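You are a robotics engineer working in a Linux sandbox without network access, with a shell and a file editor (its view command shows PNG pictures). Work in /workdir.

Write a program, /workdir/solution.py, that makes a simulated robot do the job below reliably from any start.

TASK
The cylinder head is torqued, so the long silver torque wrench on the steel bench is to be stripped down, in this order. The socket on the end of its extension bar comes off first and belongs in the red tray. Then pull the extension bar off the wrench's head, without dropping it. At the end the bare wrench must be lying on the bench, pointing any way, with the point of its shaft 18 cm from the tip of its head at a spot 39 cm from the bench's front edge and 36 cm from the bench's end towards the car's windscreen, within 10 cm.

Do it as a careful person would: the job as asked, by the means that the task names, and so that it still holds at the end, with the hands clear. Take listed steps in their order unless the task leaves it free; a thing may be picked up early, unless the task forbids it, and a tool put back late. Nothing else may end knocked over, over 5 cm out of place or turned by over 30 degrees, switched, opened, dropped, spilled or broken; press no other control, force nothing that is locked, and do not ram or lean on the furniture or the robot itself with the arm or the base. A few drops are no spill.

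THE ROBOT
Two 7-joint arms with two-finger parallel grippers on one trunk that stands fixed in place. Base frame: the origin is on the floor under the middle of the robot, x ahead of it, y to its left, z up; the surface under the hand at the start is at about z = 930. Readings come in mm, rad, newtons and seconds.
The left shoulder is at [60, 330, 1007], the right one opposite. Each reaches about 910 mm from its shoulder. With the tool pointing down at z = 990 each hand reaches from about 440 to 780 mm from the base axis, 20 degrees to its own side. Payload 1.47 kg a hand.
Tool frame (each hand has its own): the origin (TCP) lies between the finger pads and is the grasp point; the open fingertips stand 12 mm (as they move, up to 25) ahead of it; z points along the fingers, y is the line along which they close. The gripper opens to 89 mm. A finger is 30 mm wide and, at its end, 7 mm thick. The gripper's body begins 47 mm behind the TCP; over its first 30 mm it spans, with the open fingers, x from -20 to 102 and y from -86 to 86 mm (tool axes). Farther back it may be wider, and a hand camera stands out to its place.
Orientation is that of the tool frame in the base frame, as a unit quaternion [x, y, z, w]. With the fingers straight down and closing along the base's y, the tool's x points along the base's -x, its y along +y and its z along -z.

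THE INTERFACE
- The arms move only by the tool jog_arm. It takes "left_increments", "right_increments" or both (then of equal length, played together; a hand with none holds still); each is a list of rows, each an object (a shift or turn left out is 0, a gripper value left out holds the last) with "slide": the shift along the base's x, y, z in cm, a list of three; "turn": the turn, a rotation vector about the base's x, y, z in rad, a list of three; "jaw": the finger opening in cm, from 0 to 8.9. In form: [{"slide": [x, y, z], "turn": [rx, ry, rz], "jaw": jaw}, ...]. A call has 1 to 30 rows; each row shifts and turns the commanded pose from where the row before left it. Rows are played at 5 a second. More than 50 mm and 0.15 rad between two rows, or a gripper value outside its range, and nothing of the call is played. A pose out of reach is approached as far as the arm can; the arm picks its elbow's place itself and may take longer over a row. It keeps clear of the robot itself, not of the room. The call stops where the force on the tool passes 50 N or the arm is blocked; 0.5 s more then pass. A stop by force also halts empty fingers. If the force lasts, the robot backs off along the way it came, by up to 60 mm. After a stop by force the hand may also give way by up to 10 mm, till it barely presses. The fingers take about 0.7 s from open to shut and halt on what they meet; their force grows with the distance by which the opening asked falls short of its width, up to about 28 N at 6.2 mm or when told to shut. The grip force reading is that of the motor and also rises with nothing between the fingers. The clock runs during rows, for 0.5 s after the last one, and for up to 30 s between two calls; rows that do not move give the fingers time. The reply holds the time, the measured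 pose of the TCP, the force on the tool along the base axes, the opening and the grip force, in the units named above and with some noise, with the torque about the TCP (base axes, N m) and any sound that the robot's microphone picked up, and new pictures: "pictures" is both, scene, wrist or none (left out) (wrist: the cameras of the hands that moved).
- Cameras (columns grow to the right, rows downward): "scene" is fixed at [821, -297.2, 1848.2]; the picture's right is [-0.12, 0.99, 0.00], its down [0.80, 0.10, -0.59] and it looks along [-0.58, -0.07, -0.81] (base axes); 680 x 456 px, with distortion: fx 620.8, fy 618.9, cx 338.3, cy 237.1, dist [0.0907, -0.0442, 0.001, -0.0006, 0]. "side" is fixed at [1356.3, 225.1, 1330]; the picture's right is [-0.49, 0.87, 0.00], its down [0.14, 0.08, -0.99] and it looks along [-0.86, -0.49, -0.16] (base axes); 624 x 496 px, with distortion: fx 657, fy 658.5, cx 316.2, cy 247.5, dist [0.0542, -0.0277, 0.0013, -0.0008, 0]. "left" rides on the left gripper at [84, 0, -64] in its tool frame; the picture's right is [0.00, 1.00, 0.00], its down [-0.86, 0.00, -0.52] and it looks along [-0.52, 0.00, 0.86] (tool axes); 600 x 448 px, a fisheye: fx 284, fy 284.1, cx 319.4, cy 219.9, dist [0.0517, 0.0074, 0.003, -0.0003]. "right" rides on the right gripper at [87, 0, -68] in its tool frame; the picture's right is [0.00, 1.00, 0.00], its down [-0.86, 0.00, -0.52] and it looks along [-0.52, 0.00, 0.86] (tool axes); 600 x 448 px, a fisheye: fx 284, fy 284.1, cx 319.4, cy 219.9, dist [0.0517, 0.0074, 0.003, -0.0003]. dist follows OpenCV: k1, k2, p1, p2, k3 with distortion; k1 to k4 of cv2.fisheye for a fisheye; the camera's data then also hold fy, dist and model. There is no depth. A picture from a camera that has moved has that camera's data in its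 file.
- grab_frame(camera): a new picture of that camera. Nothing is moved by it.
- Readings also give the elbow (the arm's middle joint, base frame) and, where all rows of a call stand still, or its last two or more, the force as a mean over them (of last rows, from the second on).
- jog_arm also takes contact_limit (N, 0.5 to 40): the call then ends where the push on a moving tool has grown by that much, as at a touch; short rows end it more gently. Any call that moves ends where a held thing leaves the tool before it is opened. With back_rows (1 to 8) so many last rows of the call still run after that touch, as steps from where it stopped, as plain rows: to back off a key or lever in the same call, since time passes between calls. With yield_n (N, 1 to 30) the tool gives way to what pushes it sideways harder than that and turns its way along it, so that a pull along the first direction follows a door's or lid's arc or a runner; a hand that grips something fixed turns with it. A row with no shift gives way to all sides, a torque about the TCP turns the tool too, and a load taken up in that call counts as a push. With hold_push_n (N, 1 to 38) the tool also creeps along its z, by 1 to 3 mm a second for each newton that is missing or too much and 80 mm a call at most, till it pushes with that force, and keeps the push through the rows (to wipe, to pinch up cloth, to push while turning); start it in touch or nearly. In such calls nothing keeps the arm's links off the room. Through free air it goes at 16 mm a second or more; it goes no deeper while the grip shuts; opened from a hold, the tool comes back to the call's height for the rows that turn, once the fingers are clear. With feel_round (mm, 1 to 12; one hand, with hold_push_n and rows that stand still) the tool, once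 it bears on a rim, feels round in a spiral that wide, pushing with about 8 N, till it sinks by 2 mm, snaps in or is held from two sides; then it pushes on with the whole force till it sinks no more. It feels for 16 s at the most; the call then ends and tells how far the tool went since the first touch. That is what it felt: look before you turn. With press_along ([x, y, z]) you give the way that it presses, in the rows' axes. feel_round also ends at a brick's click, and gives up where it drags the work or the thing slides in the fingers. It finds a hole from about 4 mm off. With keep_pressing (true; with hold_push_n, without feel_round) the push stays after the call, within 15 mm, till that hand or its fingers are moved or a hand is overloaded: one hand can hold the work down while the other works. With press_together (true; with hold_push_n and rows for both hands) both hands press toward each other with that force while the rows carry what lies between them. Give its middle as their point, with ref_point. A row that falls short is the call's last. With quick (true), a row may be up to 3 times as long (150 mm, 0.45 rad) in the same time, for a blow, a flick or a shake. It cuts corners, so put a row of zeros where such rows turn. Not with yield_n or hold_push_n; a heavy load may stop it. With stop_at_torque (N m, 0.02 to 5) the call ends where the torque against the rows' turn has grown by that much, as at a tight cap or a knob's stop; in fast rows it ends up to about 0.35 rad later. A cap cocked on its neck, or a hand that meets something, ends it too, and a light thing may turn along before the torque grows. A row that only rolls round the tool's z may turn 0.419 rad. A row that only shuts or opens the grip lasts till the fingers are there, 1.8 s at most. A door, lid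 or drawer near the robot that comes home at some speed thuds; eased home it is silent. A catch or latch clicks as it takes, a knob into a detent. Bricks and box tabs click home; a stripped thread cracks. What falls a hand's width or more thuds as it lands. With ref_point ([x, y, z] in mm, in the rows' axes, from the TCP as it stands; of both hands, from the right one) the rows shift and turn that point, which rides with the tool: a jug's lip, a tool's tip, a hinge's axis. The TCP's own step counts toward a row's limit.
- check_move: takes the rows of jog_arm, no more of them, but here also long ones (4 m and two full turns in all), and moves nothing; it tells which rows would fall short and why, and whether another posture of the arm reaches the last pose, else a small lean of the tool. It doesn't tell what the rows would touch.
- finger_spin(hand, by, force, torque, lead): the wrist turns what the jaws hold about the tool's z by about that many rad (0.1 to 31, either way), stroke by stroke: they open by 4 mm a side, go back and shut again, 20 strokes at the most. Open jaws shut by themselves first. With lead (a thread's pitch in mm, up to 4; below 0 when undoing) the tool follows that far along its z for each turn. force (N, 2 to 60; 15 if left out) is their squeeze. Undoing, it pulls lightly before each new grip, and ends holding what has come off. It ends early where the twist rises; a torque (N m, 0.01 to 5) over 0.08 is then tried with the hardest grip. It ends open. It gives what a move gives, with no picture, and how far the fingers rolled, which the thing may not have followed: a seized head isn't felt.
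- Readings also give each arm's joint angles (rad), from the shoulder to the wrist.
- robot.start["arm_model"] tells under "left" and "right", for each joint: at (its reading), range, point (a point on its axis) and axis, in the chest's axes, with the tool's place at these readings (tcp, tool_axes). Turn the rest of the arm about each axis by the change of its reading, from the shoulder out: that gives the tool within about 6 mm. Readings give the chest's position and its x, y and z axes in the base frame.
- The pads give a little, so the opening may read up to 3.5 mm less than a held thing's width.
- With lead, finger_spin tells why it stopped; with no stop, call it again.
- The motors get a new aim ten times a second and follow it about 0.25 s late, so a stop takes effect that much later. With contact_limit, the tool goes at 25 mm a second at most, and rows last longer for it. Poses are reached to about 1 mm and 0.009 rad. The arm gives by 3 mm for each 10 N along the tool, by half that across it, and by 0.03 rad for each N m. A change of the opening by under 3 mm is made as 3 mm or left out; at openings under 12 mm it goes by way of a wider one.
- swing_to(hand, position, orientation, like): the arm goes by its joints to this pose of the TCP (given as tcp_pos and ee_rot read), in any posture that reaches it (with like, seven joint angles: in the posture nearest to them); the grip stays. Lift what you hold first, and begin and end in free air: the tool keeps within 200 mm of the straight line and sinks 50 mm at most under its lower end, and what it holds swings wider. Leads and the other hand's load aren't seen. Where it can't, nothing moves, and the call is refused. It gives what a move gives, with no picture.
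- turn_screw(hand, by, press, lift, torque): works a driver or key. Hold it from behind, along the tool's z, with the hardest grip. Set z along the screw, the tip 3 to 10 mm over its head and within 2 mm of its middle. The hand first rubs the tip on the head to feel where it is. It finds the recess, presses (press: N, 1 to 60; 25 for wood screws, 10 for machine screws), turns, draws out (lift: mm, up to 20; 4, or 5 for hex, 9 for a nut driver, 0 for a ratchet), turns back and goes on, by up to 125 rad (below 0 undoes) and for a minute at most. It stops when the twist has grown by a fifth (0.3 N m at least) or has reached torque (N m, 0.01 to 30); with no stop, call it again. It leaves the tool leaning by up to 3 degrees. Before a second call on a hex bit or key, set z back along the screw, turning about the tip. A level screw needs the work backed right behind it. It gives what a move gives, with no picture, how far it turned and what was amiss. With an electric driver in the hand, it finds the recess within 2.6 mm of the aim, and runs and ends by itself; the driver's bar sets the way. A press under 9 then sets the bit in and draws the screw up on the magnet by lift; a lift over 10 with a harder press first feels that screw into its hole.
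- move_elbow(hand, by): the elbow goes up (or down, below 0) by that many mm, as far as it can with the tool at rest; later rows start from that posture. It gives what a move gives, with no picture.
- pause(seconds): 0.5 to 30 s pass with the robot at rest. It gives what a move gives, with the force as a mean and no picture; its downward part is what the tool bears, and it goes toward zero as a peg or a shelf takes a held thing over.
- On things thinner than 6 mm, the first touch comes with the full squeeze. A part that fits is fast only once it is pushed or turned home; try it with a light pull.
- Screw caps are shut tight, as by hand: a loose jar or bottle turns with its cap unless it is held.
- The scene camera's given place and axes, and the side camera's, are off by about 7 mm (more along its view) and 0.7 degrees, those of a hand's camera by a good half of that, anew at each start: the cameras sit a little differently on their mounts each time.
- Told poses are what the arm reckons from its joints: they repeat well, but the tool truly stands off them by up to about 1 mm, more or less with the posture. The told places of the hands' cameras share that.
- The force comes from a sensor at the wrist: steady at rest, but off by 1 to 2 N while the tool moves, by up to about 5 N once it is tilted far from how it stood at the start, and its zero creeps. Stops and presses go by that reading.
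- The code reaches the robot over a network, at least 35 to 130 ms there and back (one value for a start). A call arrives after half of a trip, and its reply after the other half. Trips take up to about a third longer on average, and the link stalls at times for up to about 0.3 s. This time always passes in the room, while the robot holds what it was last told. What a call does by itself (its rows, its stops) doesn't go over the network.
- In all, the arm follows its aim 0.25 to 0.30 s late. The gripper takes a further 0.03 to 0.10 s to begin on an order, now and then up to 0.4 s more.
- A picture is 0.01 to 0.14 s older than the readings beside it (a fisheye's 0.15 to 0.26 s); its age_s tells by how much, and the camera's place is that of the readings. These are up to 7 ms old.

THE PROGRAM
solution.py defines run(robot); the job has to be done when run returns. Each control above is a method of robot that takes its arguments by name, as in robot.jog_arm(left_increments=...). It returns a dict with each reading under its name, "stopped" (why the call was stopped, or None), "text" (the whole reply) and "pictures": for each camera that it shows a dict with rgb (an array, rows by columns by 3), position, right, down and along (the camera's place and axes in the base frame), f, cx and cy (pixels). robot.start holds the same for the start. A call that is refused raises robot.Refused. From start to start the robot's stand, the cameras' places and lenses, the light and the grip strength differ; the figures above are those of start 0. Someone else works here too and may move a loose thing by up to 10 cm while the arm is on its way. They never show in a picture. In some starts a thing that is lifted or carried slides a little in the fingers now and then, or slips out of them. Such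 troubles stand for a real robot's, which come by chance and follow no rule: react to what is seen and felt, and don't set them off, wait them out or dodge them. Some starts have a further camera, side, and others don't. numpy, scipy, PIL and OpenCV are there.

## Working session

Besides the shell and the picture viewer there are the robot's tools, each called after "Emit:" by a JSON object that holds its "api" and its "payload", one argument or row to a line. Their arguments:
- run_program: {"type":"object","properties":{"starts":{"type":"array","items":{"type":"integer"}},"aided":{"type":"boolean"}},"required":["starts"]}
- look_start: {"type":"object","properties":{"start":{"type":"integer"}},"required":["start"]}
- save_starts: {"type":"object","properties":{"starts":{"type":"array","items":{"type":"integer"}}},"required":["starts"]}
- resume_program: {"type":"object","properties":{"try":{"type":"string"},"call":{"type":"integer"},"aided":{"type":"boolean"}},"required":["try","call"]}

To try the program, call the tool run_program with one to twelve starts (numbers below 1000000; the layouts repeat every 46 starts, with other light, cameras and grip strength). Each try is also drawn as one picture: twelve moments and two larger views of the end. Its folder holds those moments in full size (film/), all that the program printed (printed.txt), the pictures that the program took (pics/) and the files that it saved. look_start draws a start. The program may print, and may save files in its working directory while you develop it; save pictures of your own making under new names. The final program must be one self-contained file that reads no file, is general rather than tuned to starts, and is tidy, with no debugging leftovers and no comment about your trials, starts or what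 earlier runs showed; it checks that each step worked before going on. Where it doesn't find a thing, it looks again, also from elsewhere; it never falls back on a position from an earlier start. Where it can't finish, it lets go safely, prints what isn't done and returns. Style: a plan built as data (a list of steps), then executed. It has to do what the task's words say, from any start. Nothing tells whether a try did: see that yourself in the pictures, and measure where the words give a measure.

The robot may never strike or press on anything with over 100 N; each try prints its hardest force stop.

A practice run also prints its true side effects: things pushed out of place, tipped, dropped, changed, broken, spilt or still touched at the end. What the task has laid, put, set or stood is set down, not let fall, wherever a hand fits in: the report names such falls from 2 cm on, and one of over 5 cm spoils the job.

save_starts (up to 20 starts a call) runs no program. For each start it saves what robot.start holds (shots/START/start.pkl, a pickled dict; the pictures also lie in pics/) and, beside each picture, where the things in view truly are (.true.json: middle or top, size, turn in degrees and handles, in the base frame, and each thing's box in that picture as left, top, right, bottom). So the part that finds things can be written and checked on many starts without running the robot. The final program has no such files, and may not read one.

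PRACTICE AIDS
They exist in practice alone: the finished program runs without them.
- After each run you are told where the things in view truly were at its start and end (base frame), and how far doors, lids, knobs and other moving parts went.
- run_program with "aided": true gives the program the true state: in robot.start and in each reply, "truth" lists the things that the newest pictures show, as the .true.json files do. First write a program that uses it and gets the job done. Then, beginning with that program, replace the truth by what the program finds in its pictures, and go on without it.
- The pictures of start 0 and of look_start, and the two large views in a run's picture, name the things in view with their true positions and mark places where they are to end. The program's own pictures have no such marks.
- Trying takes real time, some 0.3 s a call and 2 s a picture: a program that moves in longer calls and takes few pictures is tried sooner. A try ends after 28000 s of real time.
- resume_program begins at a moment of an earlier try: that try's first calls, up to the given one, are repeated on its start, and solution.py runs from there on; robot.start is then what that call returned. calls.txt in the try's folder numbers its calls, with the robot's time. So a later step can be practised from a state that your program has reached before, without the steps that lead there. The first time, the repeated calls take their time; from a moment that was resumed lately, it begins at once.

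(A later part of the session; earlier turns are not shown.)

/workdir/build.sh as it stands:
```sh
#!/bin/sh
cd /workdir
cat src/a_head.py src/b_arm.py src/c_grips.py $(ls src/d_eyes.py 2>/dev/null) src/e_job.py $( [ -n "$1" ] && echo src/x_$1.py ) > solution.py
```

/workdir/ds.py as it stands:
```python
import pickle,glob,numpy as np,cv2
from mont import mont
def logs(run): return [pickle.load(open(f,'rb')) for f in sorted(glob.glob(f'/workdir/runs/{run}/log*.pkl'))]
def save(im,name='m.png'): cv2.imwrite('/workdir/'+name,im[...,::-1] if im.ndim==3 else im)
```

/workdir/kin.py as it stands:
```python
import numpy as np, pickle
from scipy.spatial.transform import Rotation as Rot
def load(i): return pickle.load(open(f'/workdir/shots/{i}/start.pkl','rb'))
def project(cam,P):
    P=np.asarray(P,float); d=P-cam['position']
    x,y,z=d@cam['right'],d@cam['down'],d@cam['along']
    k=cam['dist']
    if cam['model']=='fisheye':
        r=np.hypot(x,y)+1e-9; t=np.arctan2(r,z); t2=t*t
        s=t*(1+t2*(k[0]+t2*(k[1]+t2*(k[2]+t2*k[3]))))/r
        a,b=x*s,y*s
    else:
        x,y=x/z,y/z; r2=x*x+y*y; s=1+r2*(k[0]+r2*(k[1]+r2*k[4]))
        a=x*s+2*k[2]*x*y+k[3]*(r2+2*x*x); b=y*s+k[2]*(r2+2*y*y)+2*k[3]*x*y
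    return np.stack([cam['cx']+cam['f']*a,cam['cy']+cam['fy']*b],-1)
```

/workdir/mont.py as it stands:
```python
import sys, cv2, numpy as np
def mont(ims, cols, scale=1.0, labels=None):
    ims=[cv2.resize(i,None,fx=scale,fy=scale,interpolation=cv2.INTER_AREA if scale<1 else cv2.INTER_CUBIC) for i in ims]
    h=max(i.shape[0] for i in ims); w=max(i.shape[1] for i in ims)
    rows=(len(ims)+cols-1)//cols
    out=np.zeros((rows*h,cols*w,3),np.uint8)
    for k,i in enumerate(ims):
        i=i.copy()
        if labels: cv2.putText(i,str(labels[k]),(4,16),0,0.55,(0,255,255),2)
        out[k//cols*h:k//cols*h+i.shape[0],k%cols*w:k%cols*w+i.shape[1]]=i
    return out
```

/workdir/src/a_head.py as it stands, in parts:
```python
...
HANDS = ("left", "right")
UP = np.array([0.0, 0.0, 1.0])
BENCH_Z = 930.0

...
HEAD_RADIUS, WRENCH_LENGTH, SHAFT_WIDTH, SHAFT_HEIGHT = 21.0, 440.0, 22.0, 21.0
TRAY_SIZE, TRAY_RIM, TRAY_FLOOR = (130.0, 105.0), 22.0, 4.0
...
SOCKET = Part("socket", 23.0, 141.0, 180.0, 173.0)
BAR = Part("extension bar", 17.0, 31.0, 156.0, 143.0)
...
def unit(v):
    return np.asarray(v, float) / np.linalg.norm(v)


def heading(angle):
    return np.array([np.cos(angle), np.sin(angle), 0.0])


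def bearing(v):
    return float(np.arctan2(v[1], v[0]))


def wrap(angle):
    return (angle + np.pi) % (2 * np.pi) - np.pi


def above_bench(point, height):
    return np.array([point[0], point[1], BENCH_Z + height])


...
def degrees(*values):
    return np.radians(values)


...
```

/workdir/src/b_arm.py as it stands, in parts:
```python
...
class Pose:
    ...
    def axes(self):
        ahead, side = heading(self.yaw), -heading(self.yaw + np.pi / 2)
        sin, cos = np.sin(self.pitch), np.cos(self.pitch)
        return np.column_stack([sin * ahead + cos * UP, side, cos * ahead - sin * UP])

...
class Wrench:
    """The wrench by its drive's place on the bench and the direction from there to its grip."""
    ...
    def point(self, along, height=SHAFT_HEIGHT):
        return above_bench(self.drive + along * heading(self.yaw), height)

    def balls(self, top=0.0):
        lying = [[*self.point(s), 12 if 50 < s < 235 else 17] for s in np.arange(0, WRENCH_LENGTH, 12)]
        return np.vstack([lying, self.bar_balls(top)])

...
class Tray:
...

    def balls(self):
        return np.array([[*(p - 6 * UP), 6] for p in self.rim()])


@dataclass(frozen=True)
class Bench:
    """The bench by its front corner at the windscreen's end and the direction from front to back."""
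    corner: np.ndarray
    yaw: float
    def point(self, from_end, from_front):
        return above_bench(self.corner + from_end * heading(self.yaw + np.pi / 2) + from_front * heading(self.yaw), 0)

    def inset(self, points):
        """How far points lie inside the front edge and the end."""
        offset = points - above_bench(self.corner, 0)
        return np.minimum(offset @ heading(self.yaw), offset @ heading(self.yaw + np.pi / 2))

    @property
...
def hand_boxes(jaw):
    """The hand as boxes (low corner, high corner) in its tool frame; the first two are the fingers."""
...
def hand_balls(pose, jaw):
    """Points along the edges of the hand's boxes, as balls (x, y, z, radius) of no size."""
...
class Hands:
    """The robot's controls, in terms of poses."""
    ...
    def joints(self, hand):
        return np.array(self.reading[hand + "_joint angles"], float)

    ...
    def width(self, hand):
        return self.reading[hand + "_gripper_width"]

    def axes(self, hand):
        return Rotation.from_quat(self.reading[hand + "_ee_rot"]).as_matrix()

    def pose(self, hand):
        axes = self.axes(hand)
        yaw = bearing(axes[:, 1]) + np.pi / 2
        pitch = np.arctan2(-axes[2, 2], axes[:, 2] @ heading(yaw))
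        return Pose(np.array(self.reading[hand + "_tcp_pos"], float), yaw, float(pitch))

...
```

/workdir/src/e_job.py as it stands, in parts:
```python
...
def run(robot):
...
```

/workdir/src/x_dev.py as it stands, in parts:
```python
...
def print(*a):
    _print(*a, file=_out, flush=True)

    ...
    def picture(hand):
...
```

View /workdir/m.png

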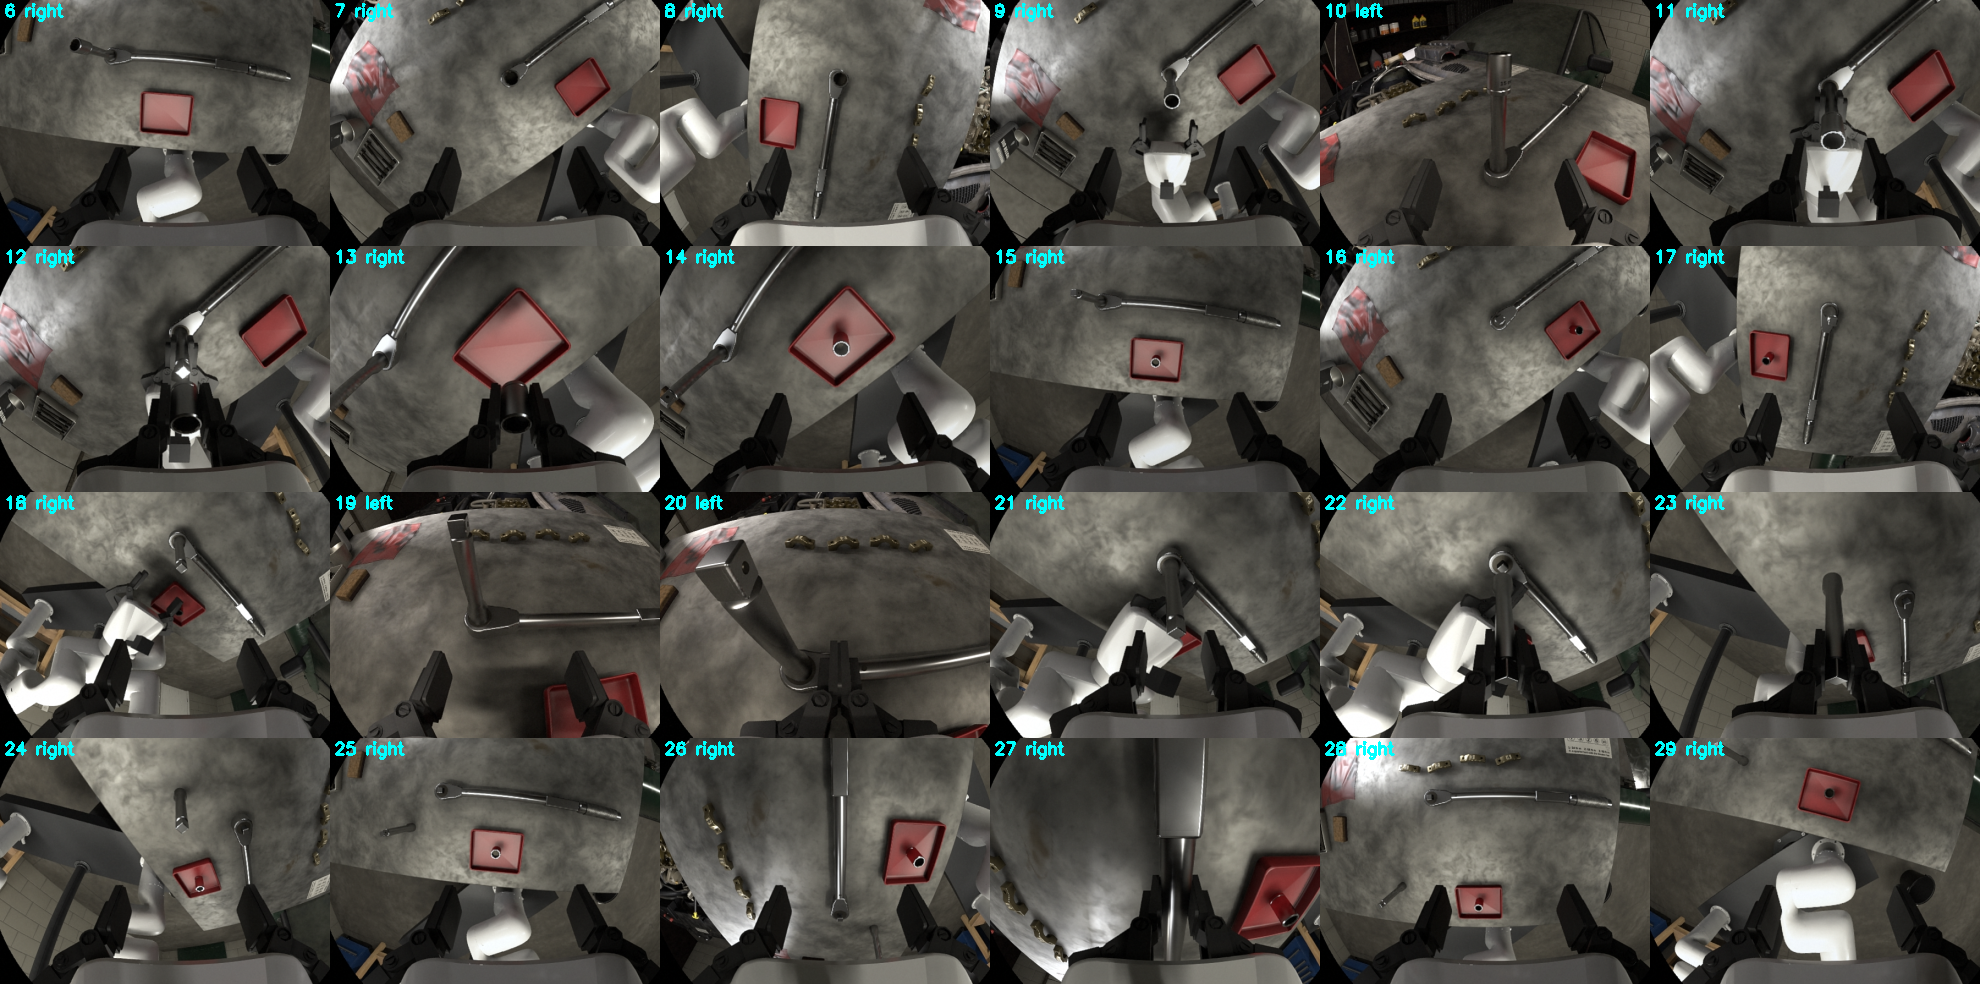

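```bash
cd /workdir && cat > src/d_eyes.py <<'E'
# ---------------------------------------------------------------- seeing

class View:
    """A wrist picture, with what the robot itself hides masked out.

    Its edges are complex numbers: the size is an edge's strength and the angle twice its normal's.
    """

    def __init__(self, picture, hands):
        self.position = np.array(picture["position"], float)
        self.axes = np.array([picture["right"], picture["down"], picture["along"]], float)
        self.focal = np.array([picture["f"], picture["fy"]])
        self.centre = np.array([picture["cx"], picture["cy"]])
        self.lens = np.array([*picture["dist"][::-1], 1.0])
        rgb = cv2.GaussianBlur(np.asarray(picture["rgb"], np.float32), (0, 0), 0.8) + 10
        self.light = np.log(rgb.mean(2))
        self.redness = np.log(rgb[..., 0] / rgb[..., 1:].max(2))
        self.seen = self.unhidden(hands)
        self.edges = edges_of(self.light, 0.05) * self.seen

    def project(self, points):
        local = (points - self.position) @ self.axes.T
        aside = np.hypot(local[..., 0], local[..., 1]) + 1e-6
        angle = np.minimum(np.arctan2(aside, local[..., 2]), 1.5)
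        return self.centre + self.focal * local[..., :2] * (angle * np.polyval(self.lens, angle ** 2) / aside)[..., None]

    def unhidden(self, hands):
        seen = np.zeros(self.light.shape, np.uint8)
        cv2.circle(seen, self.centre.round().astype(int), int(1.12 * self.focal[0]), 1, -1)
        for hand in HANDS:
            boxes = hand_balls(hands.pose(hand), hands.width(hand))[:, :3].reshape(len(hand_boxes(0)), -1, 3)
            for box in boxes[np.linalg.norm(boxes.mean(1) - self.position, axis=1) > 45]:
                ahead = box[(box - self.position) @ self.axes[2] > 5]
                if len(ahead):
                    cv2.fillConvexPoly(seen, cv2.convexHull(self.project(ahead).astype(np.int32)), 0)
            for *middle, radius in hands.arms[hand].balls(hands.joints(hand)):
                offset = middle - self.position
                if offset @ self.axes[2] > radius:
                    size = 1.2 * self.focal[0] * radius / np.linalg.norm(offset)
                    cv2.circle(seen, self.project(np.array(middle)).astype(int), int(size), 0, -1)
        return cv2.erode(seen, np.ones((9, 9), np.uint8), borderValue=0).astype(np.float32)

    def sample(self, image, points):
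        """The image's values at a table of points."""
        return cv2.remap(image, self.project(points).astype(np.float32), None, cv2.INTER_LINEAR)


def edges_of(light, typical):
    slope = (cv2.Sobel(light, cv2.CV_32F, 1, 0) + 1j * cv2.Sobel(light, cv2.CV_32F, 0, 1)) / 8
    return slope ** 2 / (np.abs(slope) ** 2 + typical ** 2)


E
./build.sh; cat >> ds.py <<'E'
import types, solution as S
from kin import load
_H={}
def hands_for(run,l):
    n=int(run.split('start')[1])
    if n not in _H: _H[n]=S.Hands(types.SimpleNamespace(start=load(n if n<34 else 0)))
    _H[n].reading=l['reading']; return _H[n]
def views(run,ids=None):
    L=logs(run)
    if ids is not None: L=[L[k] for k in ids]
    return [S.View(l['pic'],hands_for(run,l)) for l in L],L
def runs(*pre): return sorted((p.split('/')[-1] for q in pre for p in glob.glob(f'/workdir/runs/{q}_*')),key=lambda r:(r[:3],int(r.split('start')[1])))
E
python - <<'E'
from ds import *
V,L=views('008_start3',[2,3,8,9,10,13,18,26,29])
ims=[]
for v,l in zip(V,L):
    im=l['pic']['rgb'].copy(); im[v.seen==0,2]=np.minimum(im[v.seen==0,2].astype(int)+90,255); ims.append(im)
for v in V[2:5]: ims.append(np.repeat((np.abs(v.edges)*255).astype(np.uint8)[...,None],3,2))
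save(mont(ims,4,0.8))
E
```

```text
(no output)
```

View /workdir/m.png

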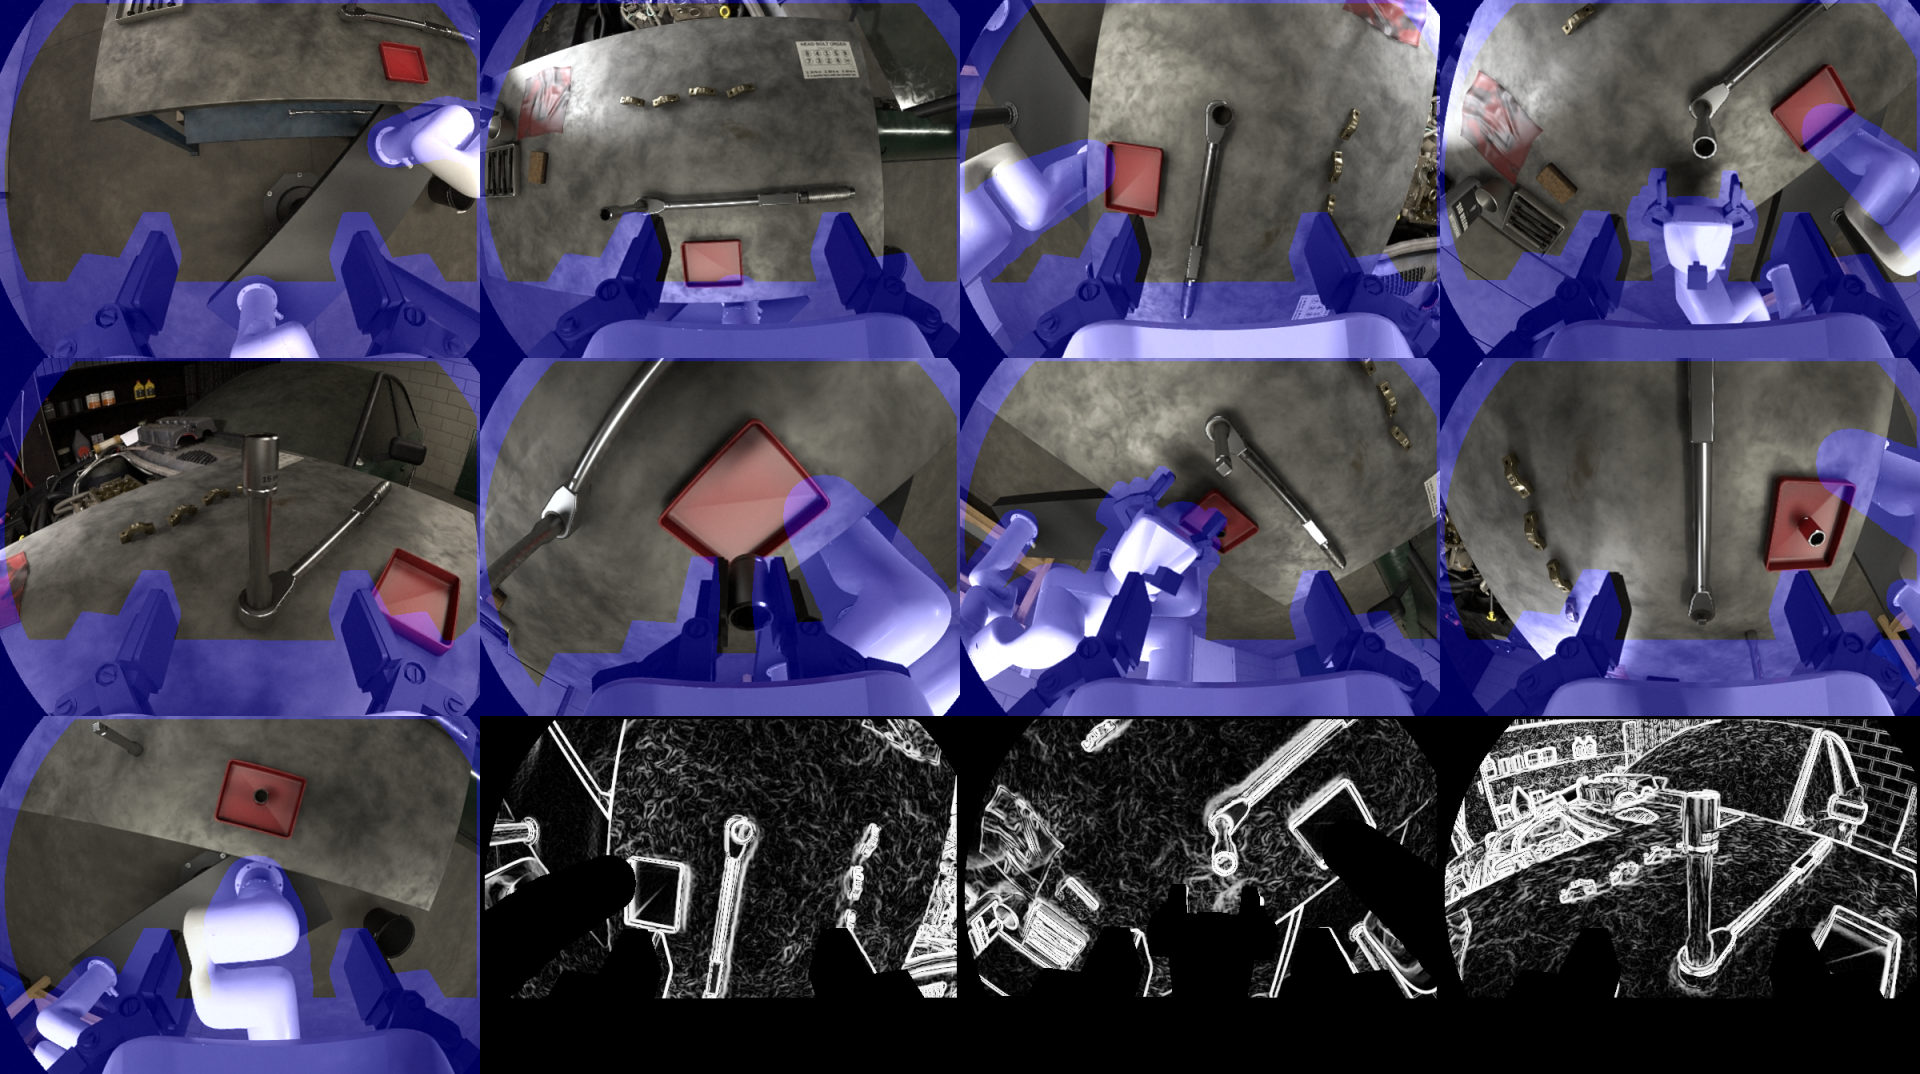

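```bash
cd /workdir && cat > src/d_eyes.py <<'E'
# ---------------------------------------------------------------- seeing

def edges_of(light, typical):
    """Edges as complex numbers: the size (0 to 1) is the strength, the angle twice the normal's."""
    slope = (cv2.Sobel(light, cv2.CV_32F, 1, 0) + 1j * cv2.Sobel(light, cv2.CV_32F, 0, 1)) / 8
    return slope ** 2 / (np.abs(slope) ** 2 + typical ** 2)


def blurred(image, sigma):
    return cv2.GaussianBlur(np.asarray(image, np.float32), (0, 0), sigma)


class View:
    """A wrist picture, with what the robot itself hides masked out."""

    def __init__(self, picture, hands):
        self.position = np.array(picture["position"], float)
        self.axes = np.array([picture["right"], picture["down"], picture["along"]], float)
        self.focal, self.centre = np.array([[picture["f"], picture["fy"]], [picture["cx"], picture["cy"]]])
        self.lens = np.array([*picture["dist"][::-1], 1.0])
        rgb = blurred(picture["rgb"], 0.8) + 10
        self.light = np.log(rgb.mean(2))
        self.redness = np.log(rgb[..., 0] / rgb[..., 1:].max(2))
        self.seen = self.unhidden(hands)

    def bent(self, angle):
        return angle * np.polyval(self.lens, angle ** 2)

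    def project(self, points):
        local = (points - self.position) @ self.axes.T
        aside = np.hypot(local[..., 0], local[..., 1]) + 1e-6
        angle = np.minimum(np.arctan2(aside, local[..., 2]), 1.6)
        return self.centre + self.focal * local[..., :2] * (self.bent(angle) / aside)[..., None]

    def unhidden(self, hands):
        rows, columns = self.light.shape
        pixels = (np.stack(np.meshgrid(np.arange(1.5, columns, 4), np.arange(1.5, rows, 4)), -1) - self.centre) / self.focal
        aside, angles = np.linalg.norm(pixels, axis=2, keepdims=True), np.linspace(0, 1.6, 50)
        angle = np.interp(aside, self.bent(angles), angles)
        rays = np.concatenate([np.sin(angle) * pixels / aside, np.cos(angle)], 2) @ self.axes
        hidden = angle[..., 0] > 1.06
        for hand in HANDS:
            pose = hands.pose(hand)
            for box in hand_boxes(hands.width(hand)) + [[-4], [4]] - (self.position - pose.pos) @ pose.axes:
                reach = box[:, None, None] / (rays @ pose.axes + 1e-9)
                enters, leaves = reach.min(0).max(2), reach.max(0).min(2)
                hidden |= (0 < enters) & (enters < leaves)
            for ball in hands.arms[hand].balls(hands.joints(hand))[6:]:
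                offset = ball[:3] - self.position
                hidden |= rays @ offset > np.sqrt(max(offset @ offset - (ball[3] + 10) ** 2, 0))
        seen = cv2.resize(np.float32(~hidden), (columns, rows), interpolation=cv2.INTER_NEAREST)
        return cv2.erode(seen, np.ones((7, 7)), borderValue=0)

    def sample(self, image, points):
        """The image's values at a table of points."""
        return cv2.remap(image, self.project(points).astype(np.float32), None, cv2.INTER_LINEAR)


class Chart:
    """A square of the bench's level as several views show it together, at one height."""

    def __init__(self, views, middle, size, height, step):
        self.step, run = step, np.arange(-size / 2, size / 2 + 1, step)
        self.points = above_bench(middle, height) + np.stack([*np.meshgrid(run, run), np.zeros((len(run),) * 2)], -1)
        weights, edges, red = 0.0, 0.0, 0.0
        for view in views:
            steepness = (view.position[2] - BENCH_Z - height) / np.linalg.norm(view.position - self.points, axis=2)
            weight = (view.sample(view.seen, self.points) > 0.99) * steepness ** 2
            weights += weight
            edges += weight * edges_of(view.sample(view.light, self.points), 0.025 * step)
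            red += weight * np.clip((view.sample(view.redness, self.points) - 0.12) / 0.15, 0, 1)
        self.seen = np.float32(weights > 0.15)
        self.edges, self.red = edges / (weights + 0.05), np.float32(red / (weights + 0.05))

    def turned(self, image, yaw):
        """The image with its rows along yaw."""
        middle = (np.array(image.shape) - 1) / 2
        return cv2.warpAffine(np.float32(image), cv2.getRotationMatrix2D(middle, np.degrees(yaw), 1), image.shape)

    def lines(self, yaw):
        """How much each place shows an edge along yaw, and not across it; turned likewise."""
        return self.turned(-(self.edges * np.exp(-2j * yaw)).real, yaw)

    def mean(self, image, along, across):
        """For each place of a turned image, the mean over a rectangle given by its offsets in mm."""
        (left, right), (top, bottom) = (np.round(np.divide(span, self.step)).astype(int) for span in (along, across))
        whole = cv2.boxFilter(image, -1, (right - left + 1, bottom - top + 1), anchor=(0, 0), borderType=cv2.BORDER_CONSTANT)
        return cv2.warpAffine(whole, np.float32([[1, 0, -left], [0, 1, -top]]), image.shape, flags=cv2.INTER_NEAREST)

    def best(self, yaws, score):
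        """The highest score over all places and yaws, with its place and yaw."""
        found = (-np.inf, None, None)
        for yaw in yaws:
            _, value, _, place = cv2.minMaxLoc(score(yaw))
            if value > found[0]:
                along, across = self.step * (np.array(place) - (len(self.points) - 1) / 2)
                found = (value, self.points.mean((0, 1)) + along * heading(yaw) + across * heading(yaw + np.pi / 2), yaw)
        return found


E
./build.sh; python - <<'E'
from ds import *
import time
ims=[]
for r in ('008_start3','008_start4','008_start5'):
    t=time.time(); V,L=views(r,range(6)); t1=time.time()
    c=S.Chart(V,(450,0),2200,0,4.0); print(t1-t,time.time()-t1)
    hsv=np.stack([np.angle(c.edges)%(2*np.pi)/2/np.pi*179,np.full(c.seen.shape,255),np.clip(np.abs(c.edges)*400,0,255)],-1).astype(np.uint8)
    ims.append(cv2.cvtColor(hsv,cv2.COLOR_HSV2RGB)[::-1]); ims.append(np.stack([c.red*255,c.seen*60,c.seen*60],-1).astype(np.uint8)[::-1])
save(mont(ims[0::2]+ims[1::2],3,1.15))
E
```

```text
0.303403377532959 0.39693379402160645
0.2940080165863037 0.37368011474609375
0.2934706211090088 0.3864736557006836
```

View /workdir/m.png

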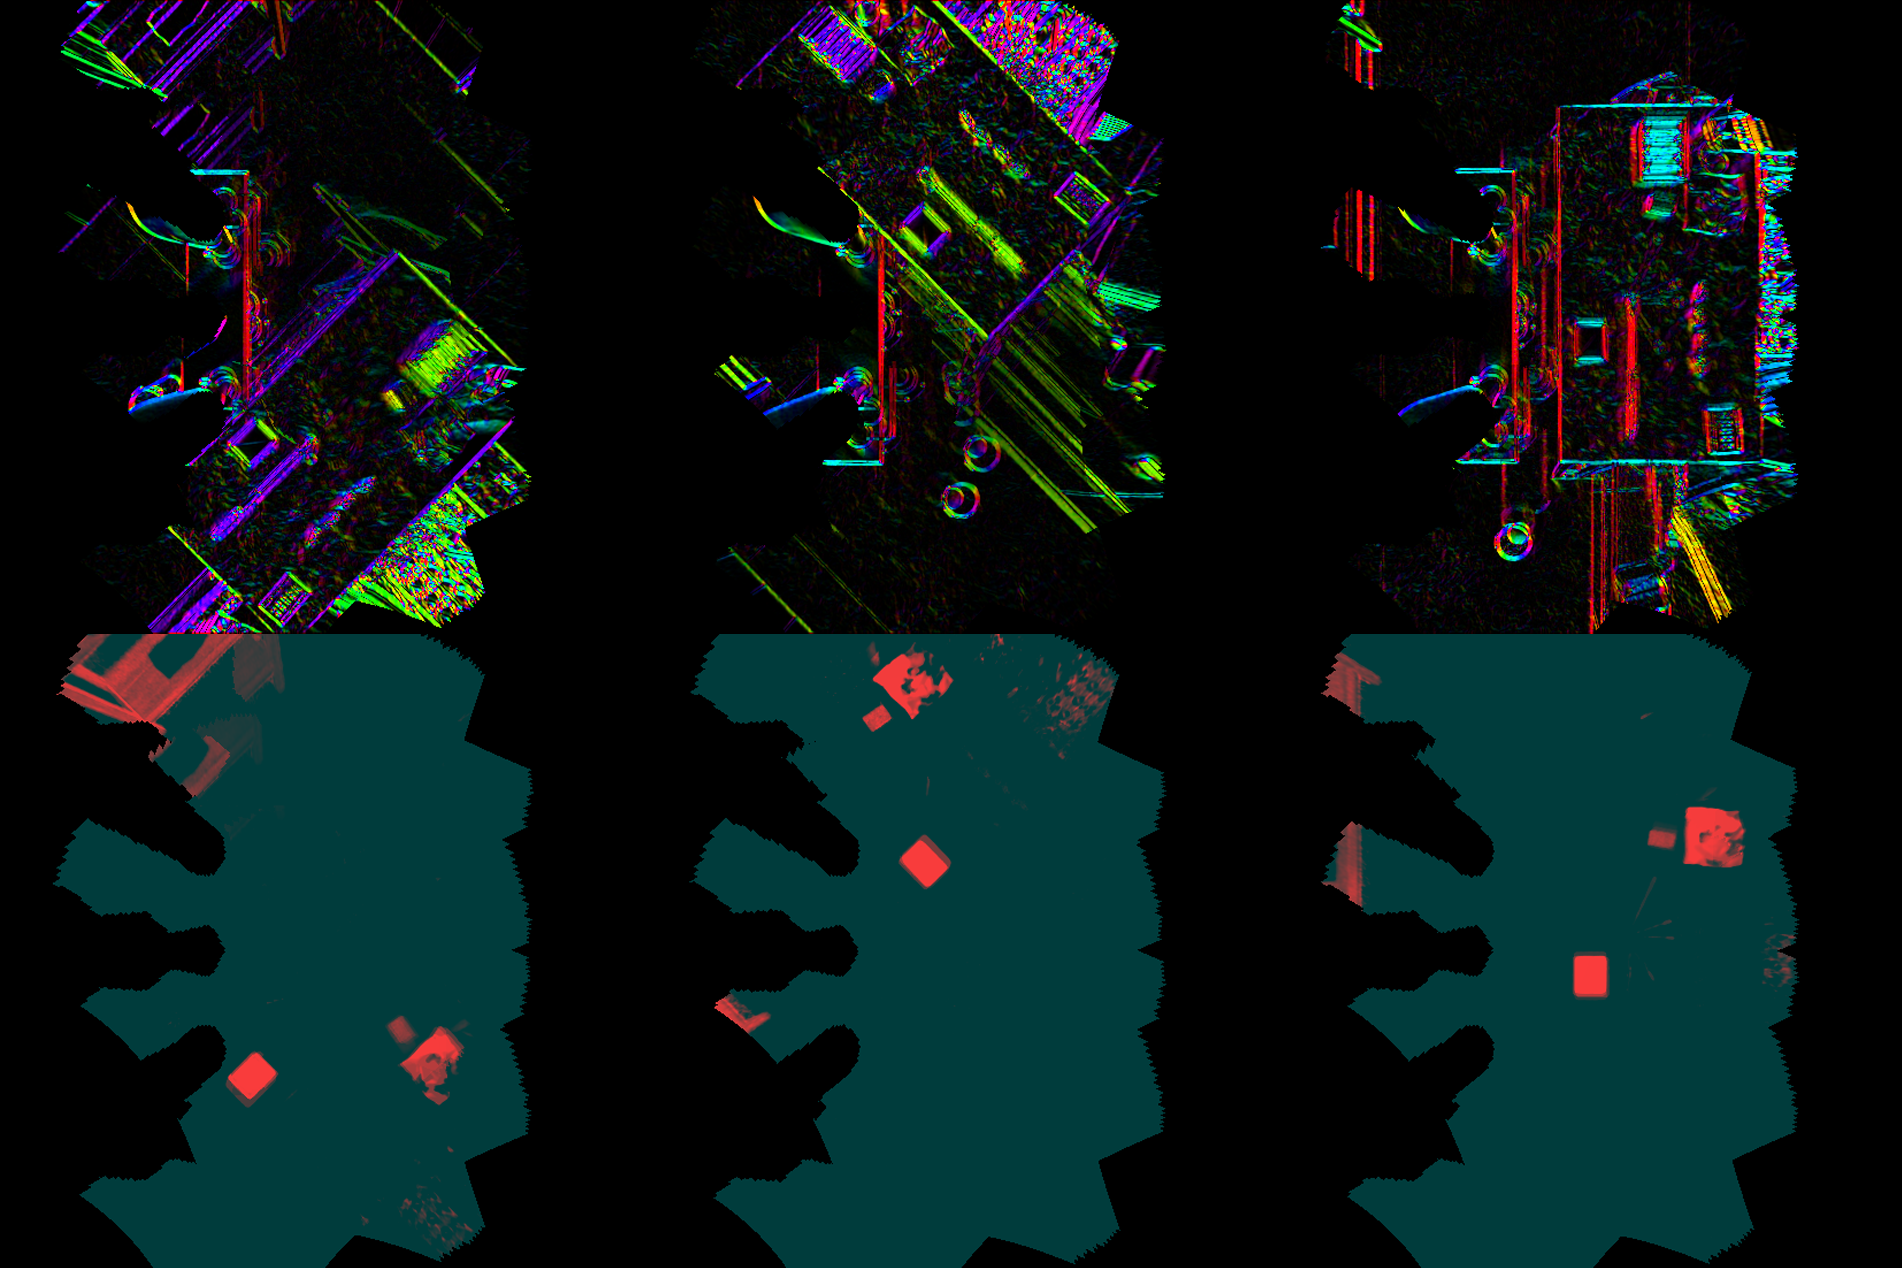

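```bash
cd /workdir && python - <<'E'
p='src/a_head.py'
s=open(p).read()
s=s.replace("BENCH_Z = 930.0","BENCH_Z, BENCH_SIZE = 930.0, (1240.0, 700.0)")
open(p,'w').write(s)
p='src/b_arm.py'
s=open(p).read()
s=s.replace('''        """How far points lie inside the front edge and the end."""
        offset = points - above_bench(self.corner, 0)
        return np.minimum(offset @ heading(self.yaw), offset @ heading(self.yaw + np.pi / 2))
''','''        """How far points lie inside the bench's edges."""
        place = (points - self.point(0, 0)) @ np.column_stack([heading(self.yaw + np.pi / 2), heading(self.yaw)])
        return np.minimum(place, BENCH_SIZE - place).min(-1)
''')
s=s.replace('''    def balls(self):
        return np.array([[*(p - 6 * UP), 6] for p in self.rim()])
''','''    def balls(self):
        return np.array([[*(p - 6 * UP), 6] for p in self.rim()])

    def inset(self, points):
        """How far points lie inside the tray's rim."""
        place = (points - self.middle) @ np.column_stack([heading(self.yaw), heading(self.yaw + np.pi / 2)])
        return (np.divide(TRAY_SIZE, 2) - np.abs(place)).min(-1)
''')
open(p,'w').write(s)
E
cat >> src/d_eyes.py <<'E'
def find_bench(views):
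    """The top's outline. Seen from the front, which faces the robot, the windscreen's end is on the right."""
    chart, (length, depth) = Chart(views, (450, 0), 2600, 0, 6.0), BENCH_SIZE

    def outline(yaw):
        lines = chart.lines(yaw)
        ends = sum(chart.mean(lines, (0, depth), (y - 6, y + 6)) for y in (0, length))
        return ends - sum(chart.mean(lines, (x - 6, x + 6), (0, length)) for x in (0, depth))

    score, corner, yaw = chart.best(np.radians(np.arange(-90, 90)), outline)
    SCORES['bench'] = score
    return Bench(corner, yaw) if score > 0.0 else None


def find_tray(views, bench, near, within):
    chart = Chart(views, near, 2 * within + 250, TRAY_RIM - 4, 4.0)
    red = (2 * chart.red * (bench.inset(chart.points) > -30) - 1) * chart.seen

    def rectangle(yaw):
        image, halves = chart.turned(red, yaw), [np.divide(TRAY_SIZE, 2) + margin for margin in (-2, 2, 24)]
        inside, rim, wider = (chart.mean(image, (-a, a), (-b, b)) for a, b in halves)
        return inside - (wider * halves[2].prod() - rim * halves[1].prod()) / (halves[2].prod() - halves[1].prod())

    score, middle, yaw = chart.best(np.radians(np.arange(0, 180, 4)), rectangle)
    SCORES['tray'] = score
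    return Tray(above_bench(middle, 0), yaw) if score > 0.0 else None


def find_shaft(views, bench, tray, near, within):
    """A straight stripe of edges as long as the wrench, by its middle and direction."""
    chart, half = Chart(views, near, 2 * within + WRENCH_LENGTH + 100, SHAFT_HEIGHT, 4.0), (WRENCH_LENGTH + HEAD_RADIUS) / 2
    chart.edges *= (bench.inset(chart.points) > 18) & (tray.inset(chart.points) < -10)
    cuts = np.linspace(-half, half, 5)

    def stripe(yaw):
        lines = chart.lines(yaw)
        beside = np.maximum(chart.mean(lines, (-50, 50), (-56, -32)), chart.mean(lines, (-50, 50), (32, 56)))
        lines = chart.mean(lines, (0, 0), (-12, 12)) - np.maximum(beside, 0)
        parts = np.array([chart.mean(lines, span, (0, 0)) for span in zip(cuts, cuts[1:])])
        return parts.mean(0) + parts.min(0)

    score, middle, yaw = chart.best(np.radians(np.arange(0, 180, 2)), stripe)
    SCORES['shaft'] = score
    return (middle, yaw) if score > 0.0 else None

SCORES = {}
E
./build.sh; cat >> ds.py <<'E'
def truth(l,stack=None):
    K=l['truth']; m=K['steel bench middle']; yaw=np.radians(m['yaw']+90)
    bench=S.Bench(np.array(m['top'])-390*S.heading(yaw)-360*S.heading(yaw+np.pi/2),yaw)
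    tray=S.Tray(S.above_bench(K['red tray']['centre'],0),np.radians(K['red tray']['yaw']))
    bar,body=np.array(K['extension bar']['centre']),np.array(K['torque wrench']['centre'])
    if l['stack']==0:
        y=np.radians(K['torque wrench']['yaw']); w=S.Wrench(S.above_bench(body-154*S.heading(y),0),y)
    else: w=S.Wrench(S.above_bench(bar,0),S.bearing(body-bar))
    return bench,tray,w
E
cat > t_coarse.py <<'E'
from ds import *
import time,sys
np.set_printoptions(precision=1,suppress=True)
for r in runs(*sys.argv[1:]):
    V,L=views(r,range(6)); B,T,W=truth(L[-1]); t=time.time()
    b=S.find_bench(V); t1=time.time()
    tr=S.find_tray(V,b,b.point(620,350),650); t2=time.time()
    m,y=S.find_shaft(V,b,tr,b.point(620,350),450); t3=time.time()
    d=m-W.point(210)
    print(r,'bench',(b.spot-B.spot)[:2],round(np.degrees(b.yaw-B.yaw),1),'tray',(tr.middle-T.middle)[:2],round(np.degrees(S.wrap(2*(tr.yaw-T.yaw))/2)),'shaft',round(d@S.heading(W.yaw)),round(d@S.heading(W.yaw+np.pi/2)),round(np.degrees(S.wrap(2*(y-W.yaw))/2),1),{k:round(v,2) for k,v in S.SCORES.items()},np.array([t1-t,t2-t1,t3-t2]))
E
python t_coarse.py 007 008
```

```text
007_start0 bench [ 0.6 -3.6] 0.0 tray [ 6.4 -2.8] -1 shaft 62 8 -0.5 {'bench': 0.9, 'tray': 1.57, 'shaft': 0.59} [0.8 0.3 0.5]
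007_start1 bench [-3.5 -2.8] 0.0 tray [4.5 1. ] 2 shaft 46 0 -0.7 {'bench': 0.79, 'tray': 1.52, 'shaft': 0.75} [0.7 0.3 0.4]
007_start2 bench [-4. -4.] 0.0 tray [3.1 1.1] -2 shaft 57 3 0.4 {'bench': 1.27, 'tray': 1.71, 'shaft': 0.83} [0.6 0.3 0.4]
008_start3 bench [-3.6  0.7] 0.0 tray [-0.8 -7. ] -1 shaft 25 13 1.5 {'bench': 1.0, 'tray': 1.57, 'shaft': 0.68} [0.7 0.2 0.3]
008_start4 bench [ 0.7 -7. ] 0.0 tray [ 0.2 -4.4] -2 shaft 56 -4 -0.7 {'bench': 1.07, 'tray': 1.61, 'shaft': 0.8} [0.6 0.2 0.4]
008_start5 bench [2. 2.] 0.0 tray [2.6 6.4] 2 shaft 39 -3 0.4 {'bench': 1.26, 'tray': 1.68, 'shaft': 0.8} [0.7 0.3 0.4]
008_start6 bench [  9.1 -12.1] 0.0 tray [9.4 0.1] -1 shaft 2 6 1.5 {'bench': 0.73, 'tray': 1.55, 'shaft': 0.51} [0.8 0.3 0.4]
008_start7 bench [4.6 3. ] -1.0 tray [4.2 5.6] -1 shaft 59 7 -0.7 {'bench': 0.9, 'tray': 1.59, 'shaft': 0.76} [0.7 0.3 0.4]
008_start8 bench [2. 2.] 0.0 tray [ 0.8 -0.6] -2 shaft 51 -3 0.4 {'bench': 1.13, 'tray': 1.66, 'shaft': 0.82} [0.6 0.2 0.4]
008_start9 bench [ 0.6 -3.6] 0.0 tray [ 0.8 -2.7] -1 shaft 17 8 3.5 {'bench': 0.99, 'tray': 1.68, 'shaft': 0.72} [0.8 0.3 0.4]
008_start10 bench [-3.5 -2.8] 0.0 tray [-1.7  2.5] -1 shaft 46 0 -0.7 {'bench': 1.02, 'tray': 1.59, 'shaft': 0.77} [0.7 0.3 0.4]
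008_start11 bench [2. 2.] 0.0 tray [ 0.8 -0.6] -2 shaft 47 -3 0.4 {'bench': 1.16, 'tray': 1.6, 'shaft': 0.79} [0.7 0.3 0.4]
008_start12 bench [0.6 4.9] 0.0 tray [0.7 0.1] -1 shaft 23 9 1.5 {'bench': 1.04, 'tray': 1.67, 'shaft': 0.72} [0.7 0.3 0.4]
008_start13 bench [-3.5 -2.8] 0.0 tray [ 0.9 -0.5] -1 shaft 54 -4 -0.7 {'bench': 1.03, 'tray': 1.62, 'shaft': 0.71} [0.7 0.3 0.4]
008_start14 bench [ 2. -4.] 0.0 tray [1.1 1.4] -2 shaft 49 5 0.4 {'bench': 1.25, 'tray': 1.69, 'shaft': 0.83} [0.6 0.2 0.4]
```

```bash
cd /workdir && python - <<'E'
p='src/d_eyes.py'
s=open(p).read()
s=s.replace("\nSCORES = {}\n",'''

def rod_outline(start, end, radius, eye, count):
    """The two sides of a round rod as seen from the eye: points and their tangents."""
    middle, axis = np.linspace(start, end, count), unit(end - start)
    side = np.cross(axis, middle - eye)
    side *= radius / np.linalg.norm(side, axis=1, keepdims=True)
    return np.stack([np.vstack([middle + side, middle - side]), np.tile(axis, (2 * count, 1))], 1)


def ring_outline(middle, radius, angles):
    return np.array([[middle + radius * heading(angle), heading(angle + np.pi / 2)] for angle in angles])


def part_outline(part, foot, eye, mounted_on=None):
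    """The outline of a part that stands upright with its lower end at foot."""
    top, round_ = foot + (part.top - part.foot) * UP, np.radians(np.arange(0, 360, 20))
    if part is SOCKET:
        return np.vstack([rod_outline(foot + 3 * UP, top, part.width / 2, eye, 6),
                          ring_outline(top, part.width / 2, round_), ring_outline(top, 9.5, round_)])
    return np.vstack([rod_outline(foot + 3 * UP, foot + 22 * UP, 12, eye, 3), rod_outline(foot + 32 * UP, top - 18 * UP, part.width / 2, eye, 12)])


def wrench_outline(wrench, parts, eye):
    lying = [rod_outline(wrench.point(a, h), wrench.point(b, h), radius, eye, count)
             for a, b, h, radius, count in ((55, 235, 21, 11, 12), (345, 425, 17, 15, 5))]
    head = ring_outline(wrench.point(0, BAR.foot - 2), HEAD_RADIUS, wrench.yaw + np.radians(np.arange(75, 286, 14)))
    return np.vstack([*lying, head, *(part_outline(part, wrench.point(0, part.foot), eye) for part in parts)])

SCORES = {}
''')
open(p,'w').write(s)
E
./build.sh; cat >> ds.py <<'E'
def parts(l): return {180.:[S.BAR,S.SOCKET],156.:[S.BAR],0.:[]}[l['stack']]
def overlay(v,l,w,ps,zoom=3,half=100,at=None):
    c=v.project(w.point(20,60) if at is None else at).round().astype(int)
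    im=cv2.getRectSubPix(l['pic']['rgb'],(2*half,2*half),(float(c[0])-.5,float(c[1])-.5))
    im=cv2.resize(np.clip(im*1.5,0,255).astype(np.uint8),None,fx=zoom,fy=zoom,interpolation=cv2.INTER_CUBIC)
    for p in v.project(S.wrench_outline(w,ps,v.position)[:,0]):
        cv2.circle(im,((p-c+half+.5)*zoom).round().astype(int),1,(0,255,0),-1)
    return im
E
python - <<'E'
from ds import *
V,L=views('008_start3',[6,7,9,10,16,18,19,26])
save(mont([overlay(v,l,truth(l)[2],parts(l),2,120) for v,l in zip(V,L)],4))
E
```

```text
(no output)
```

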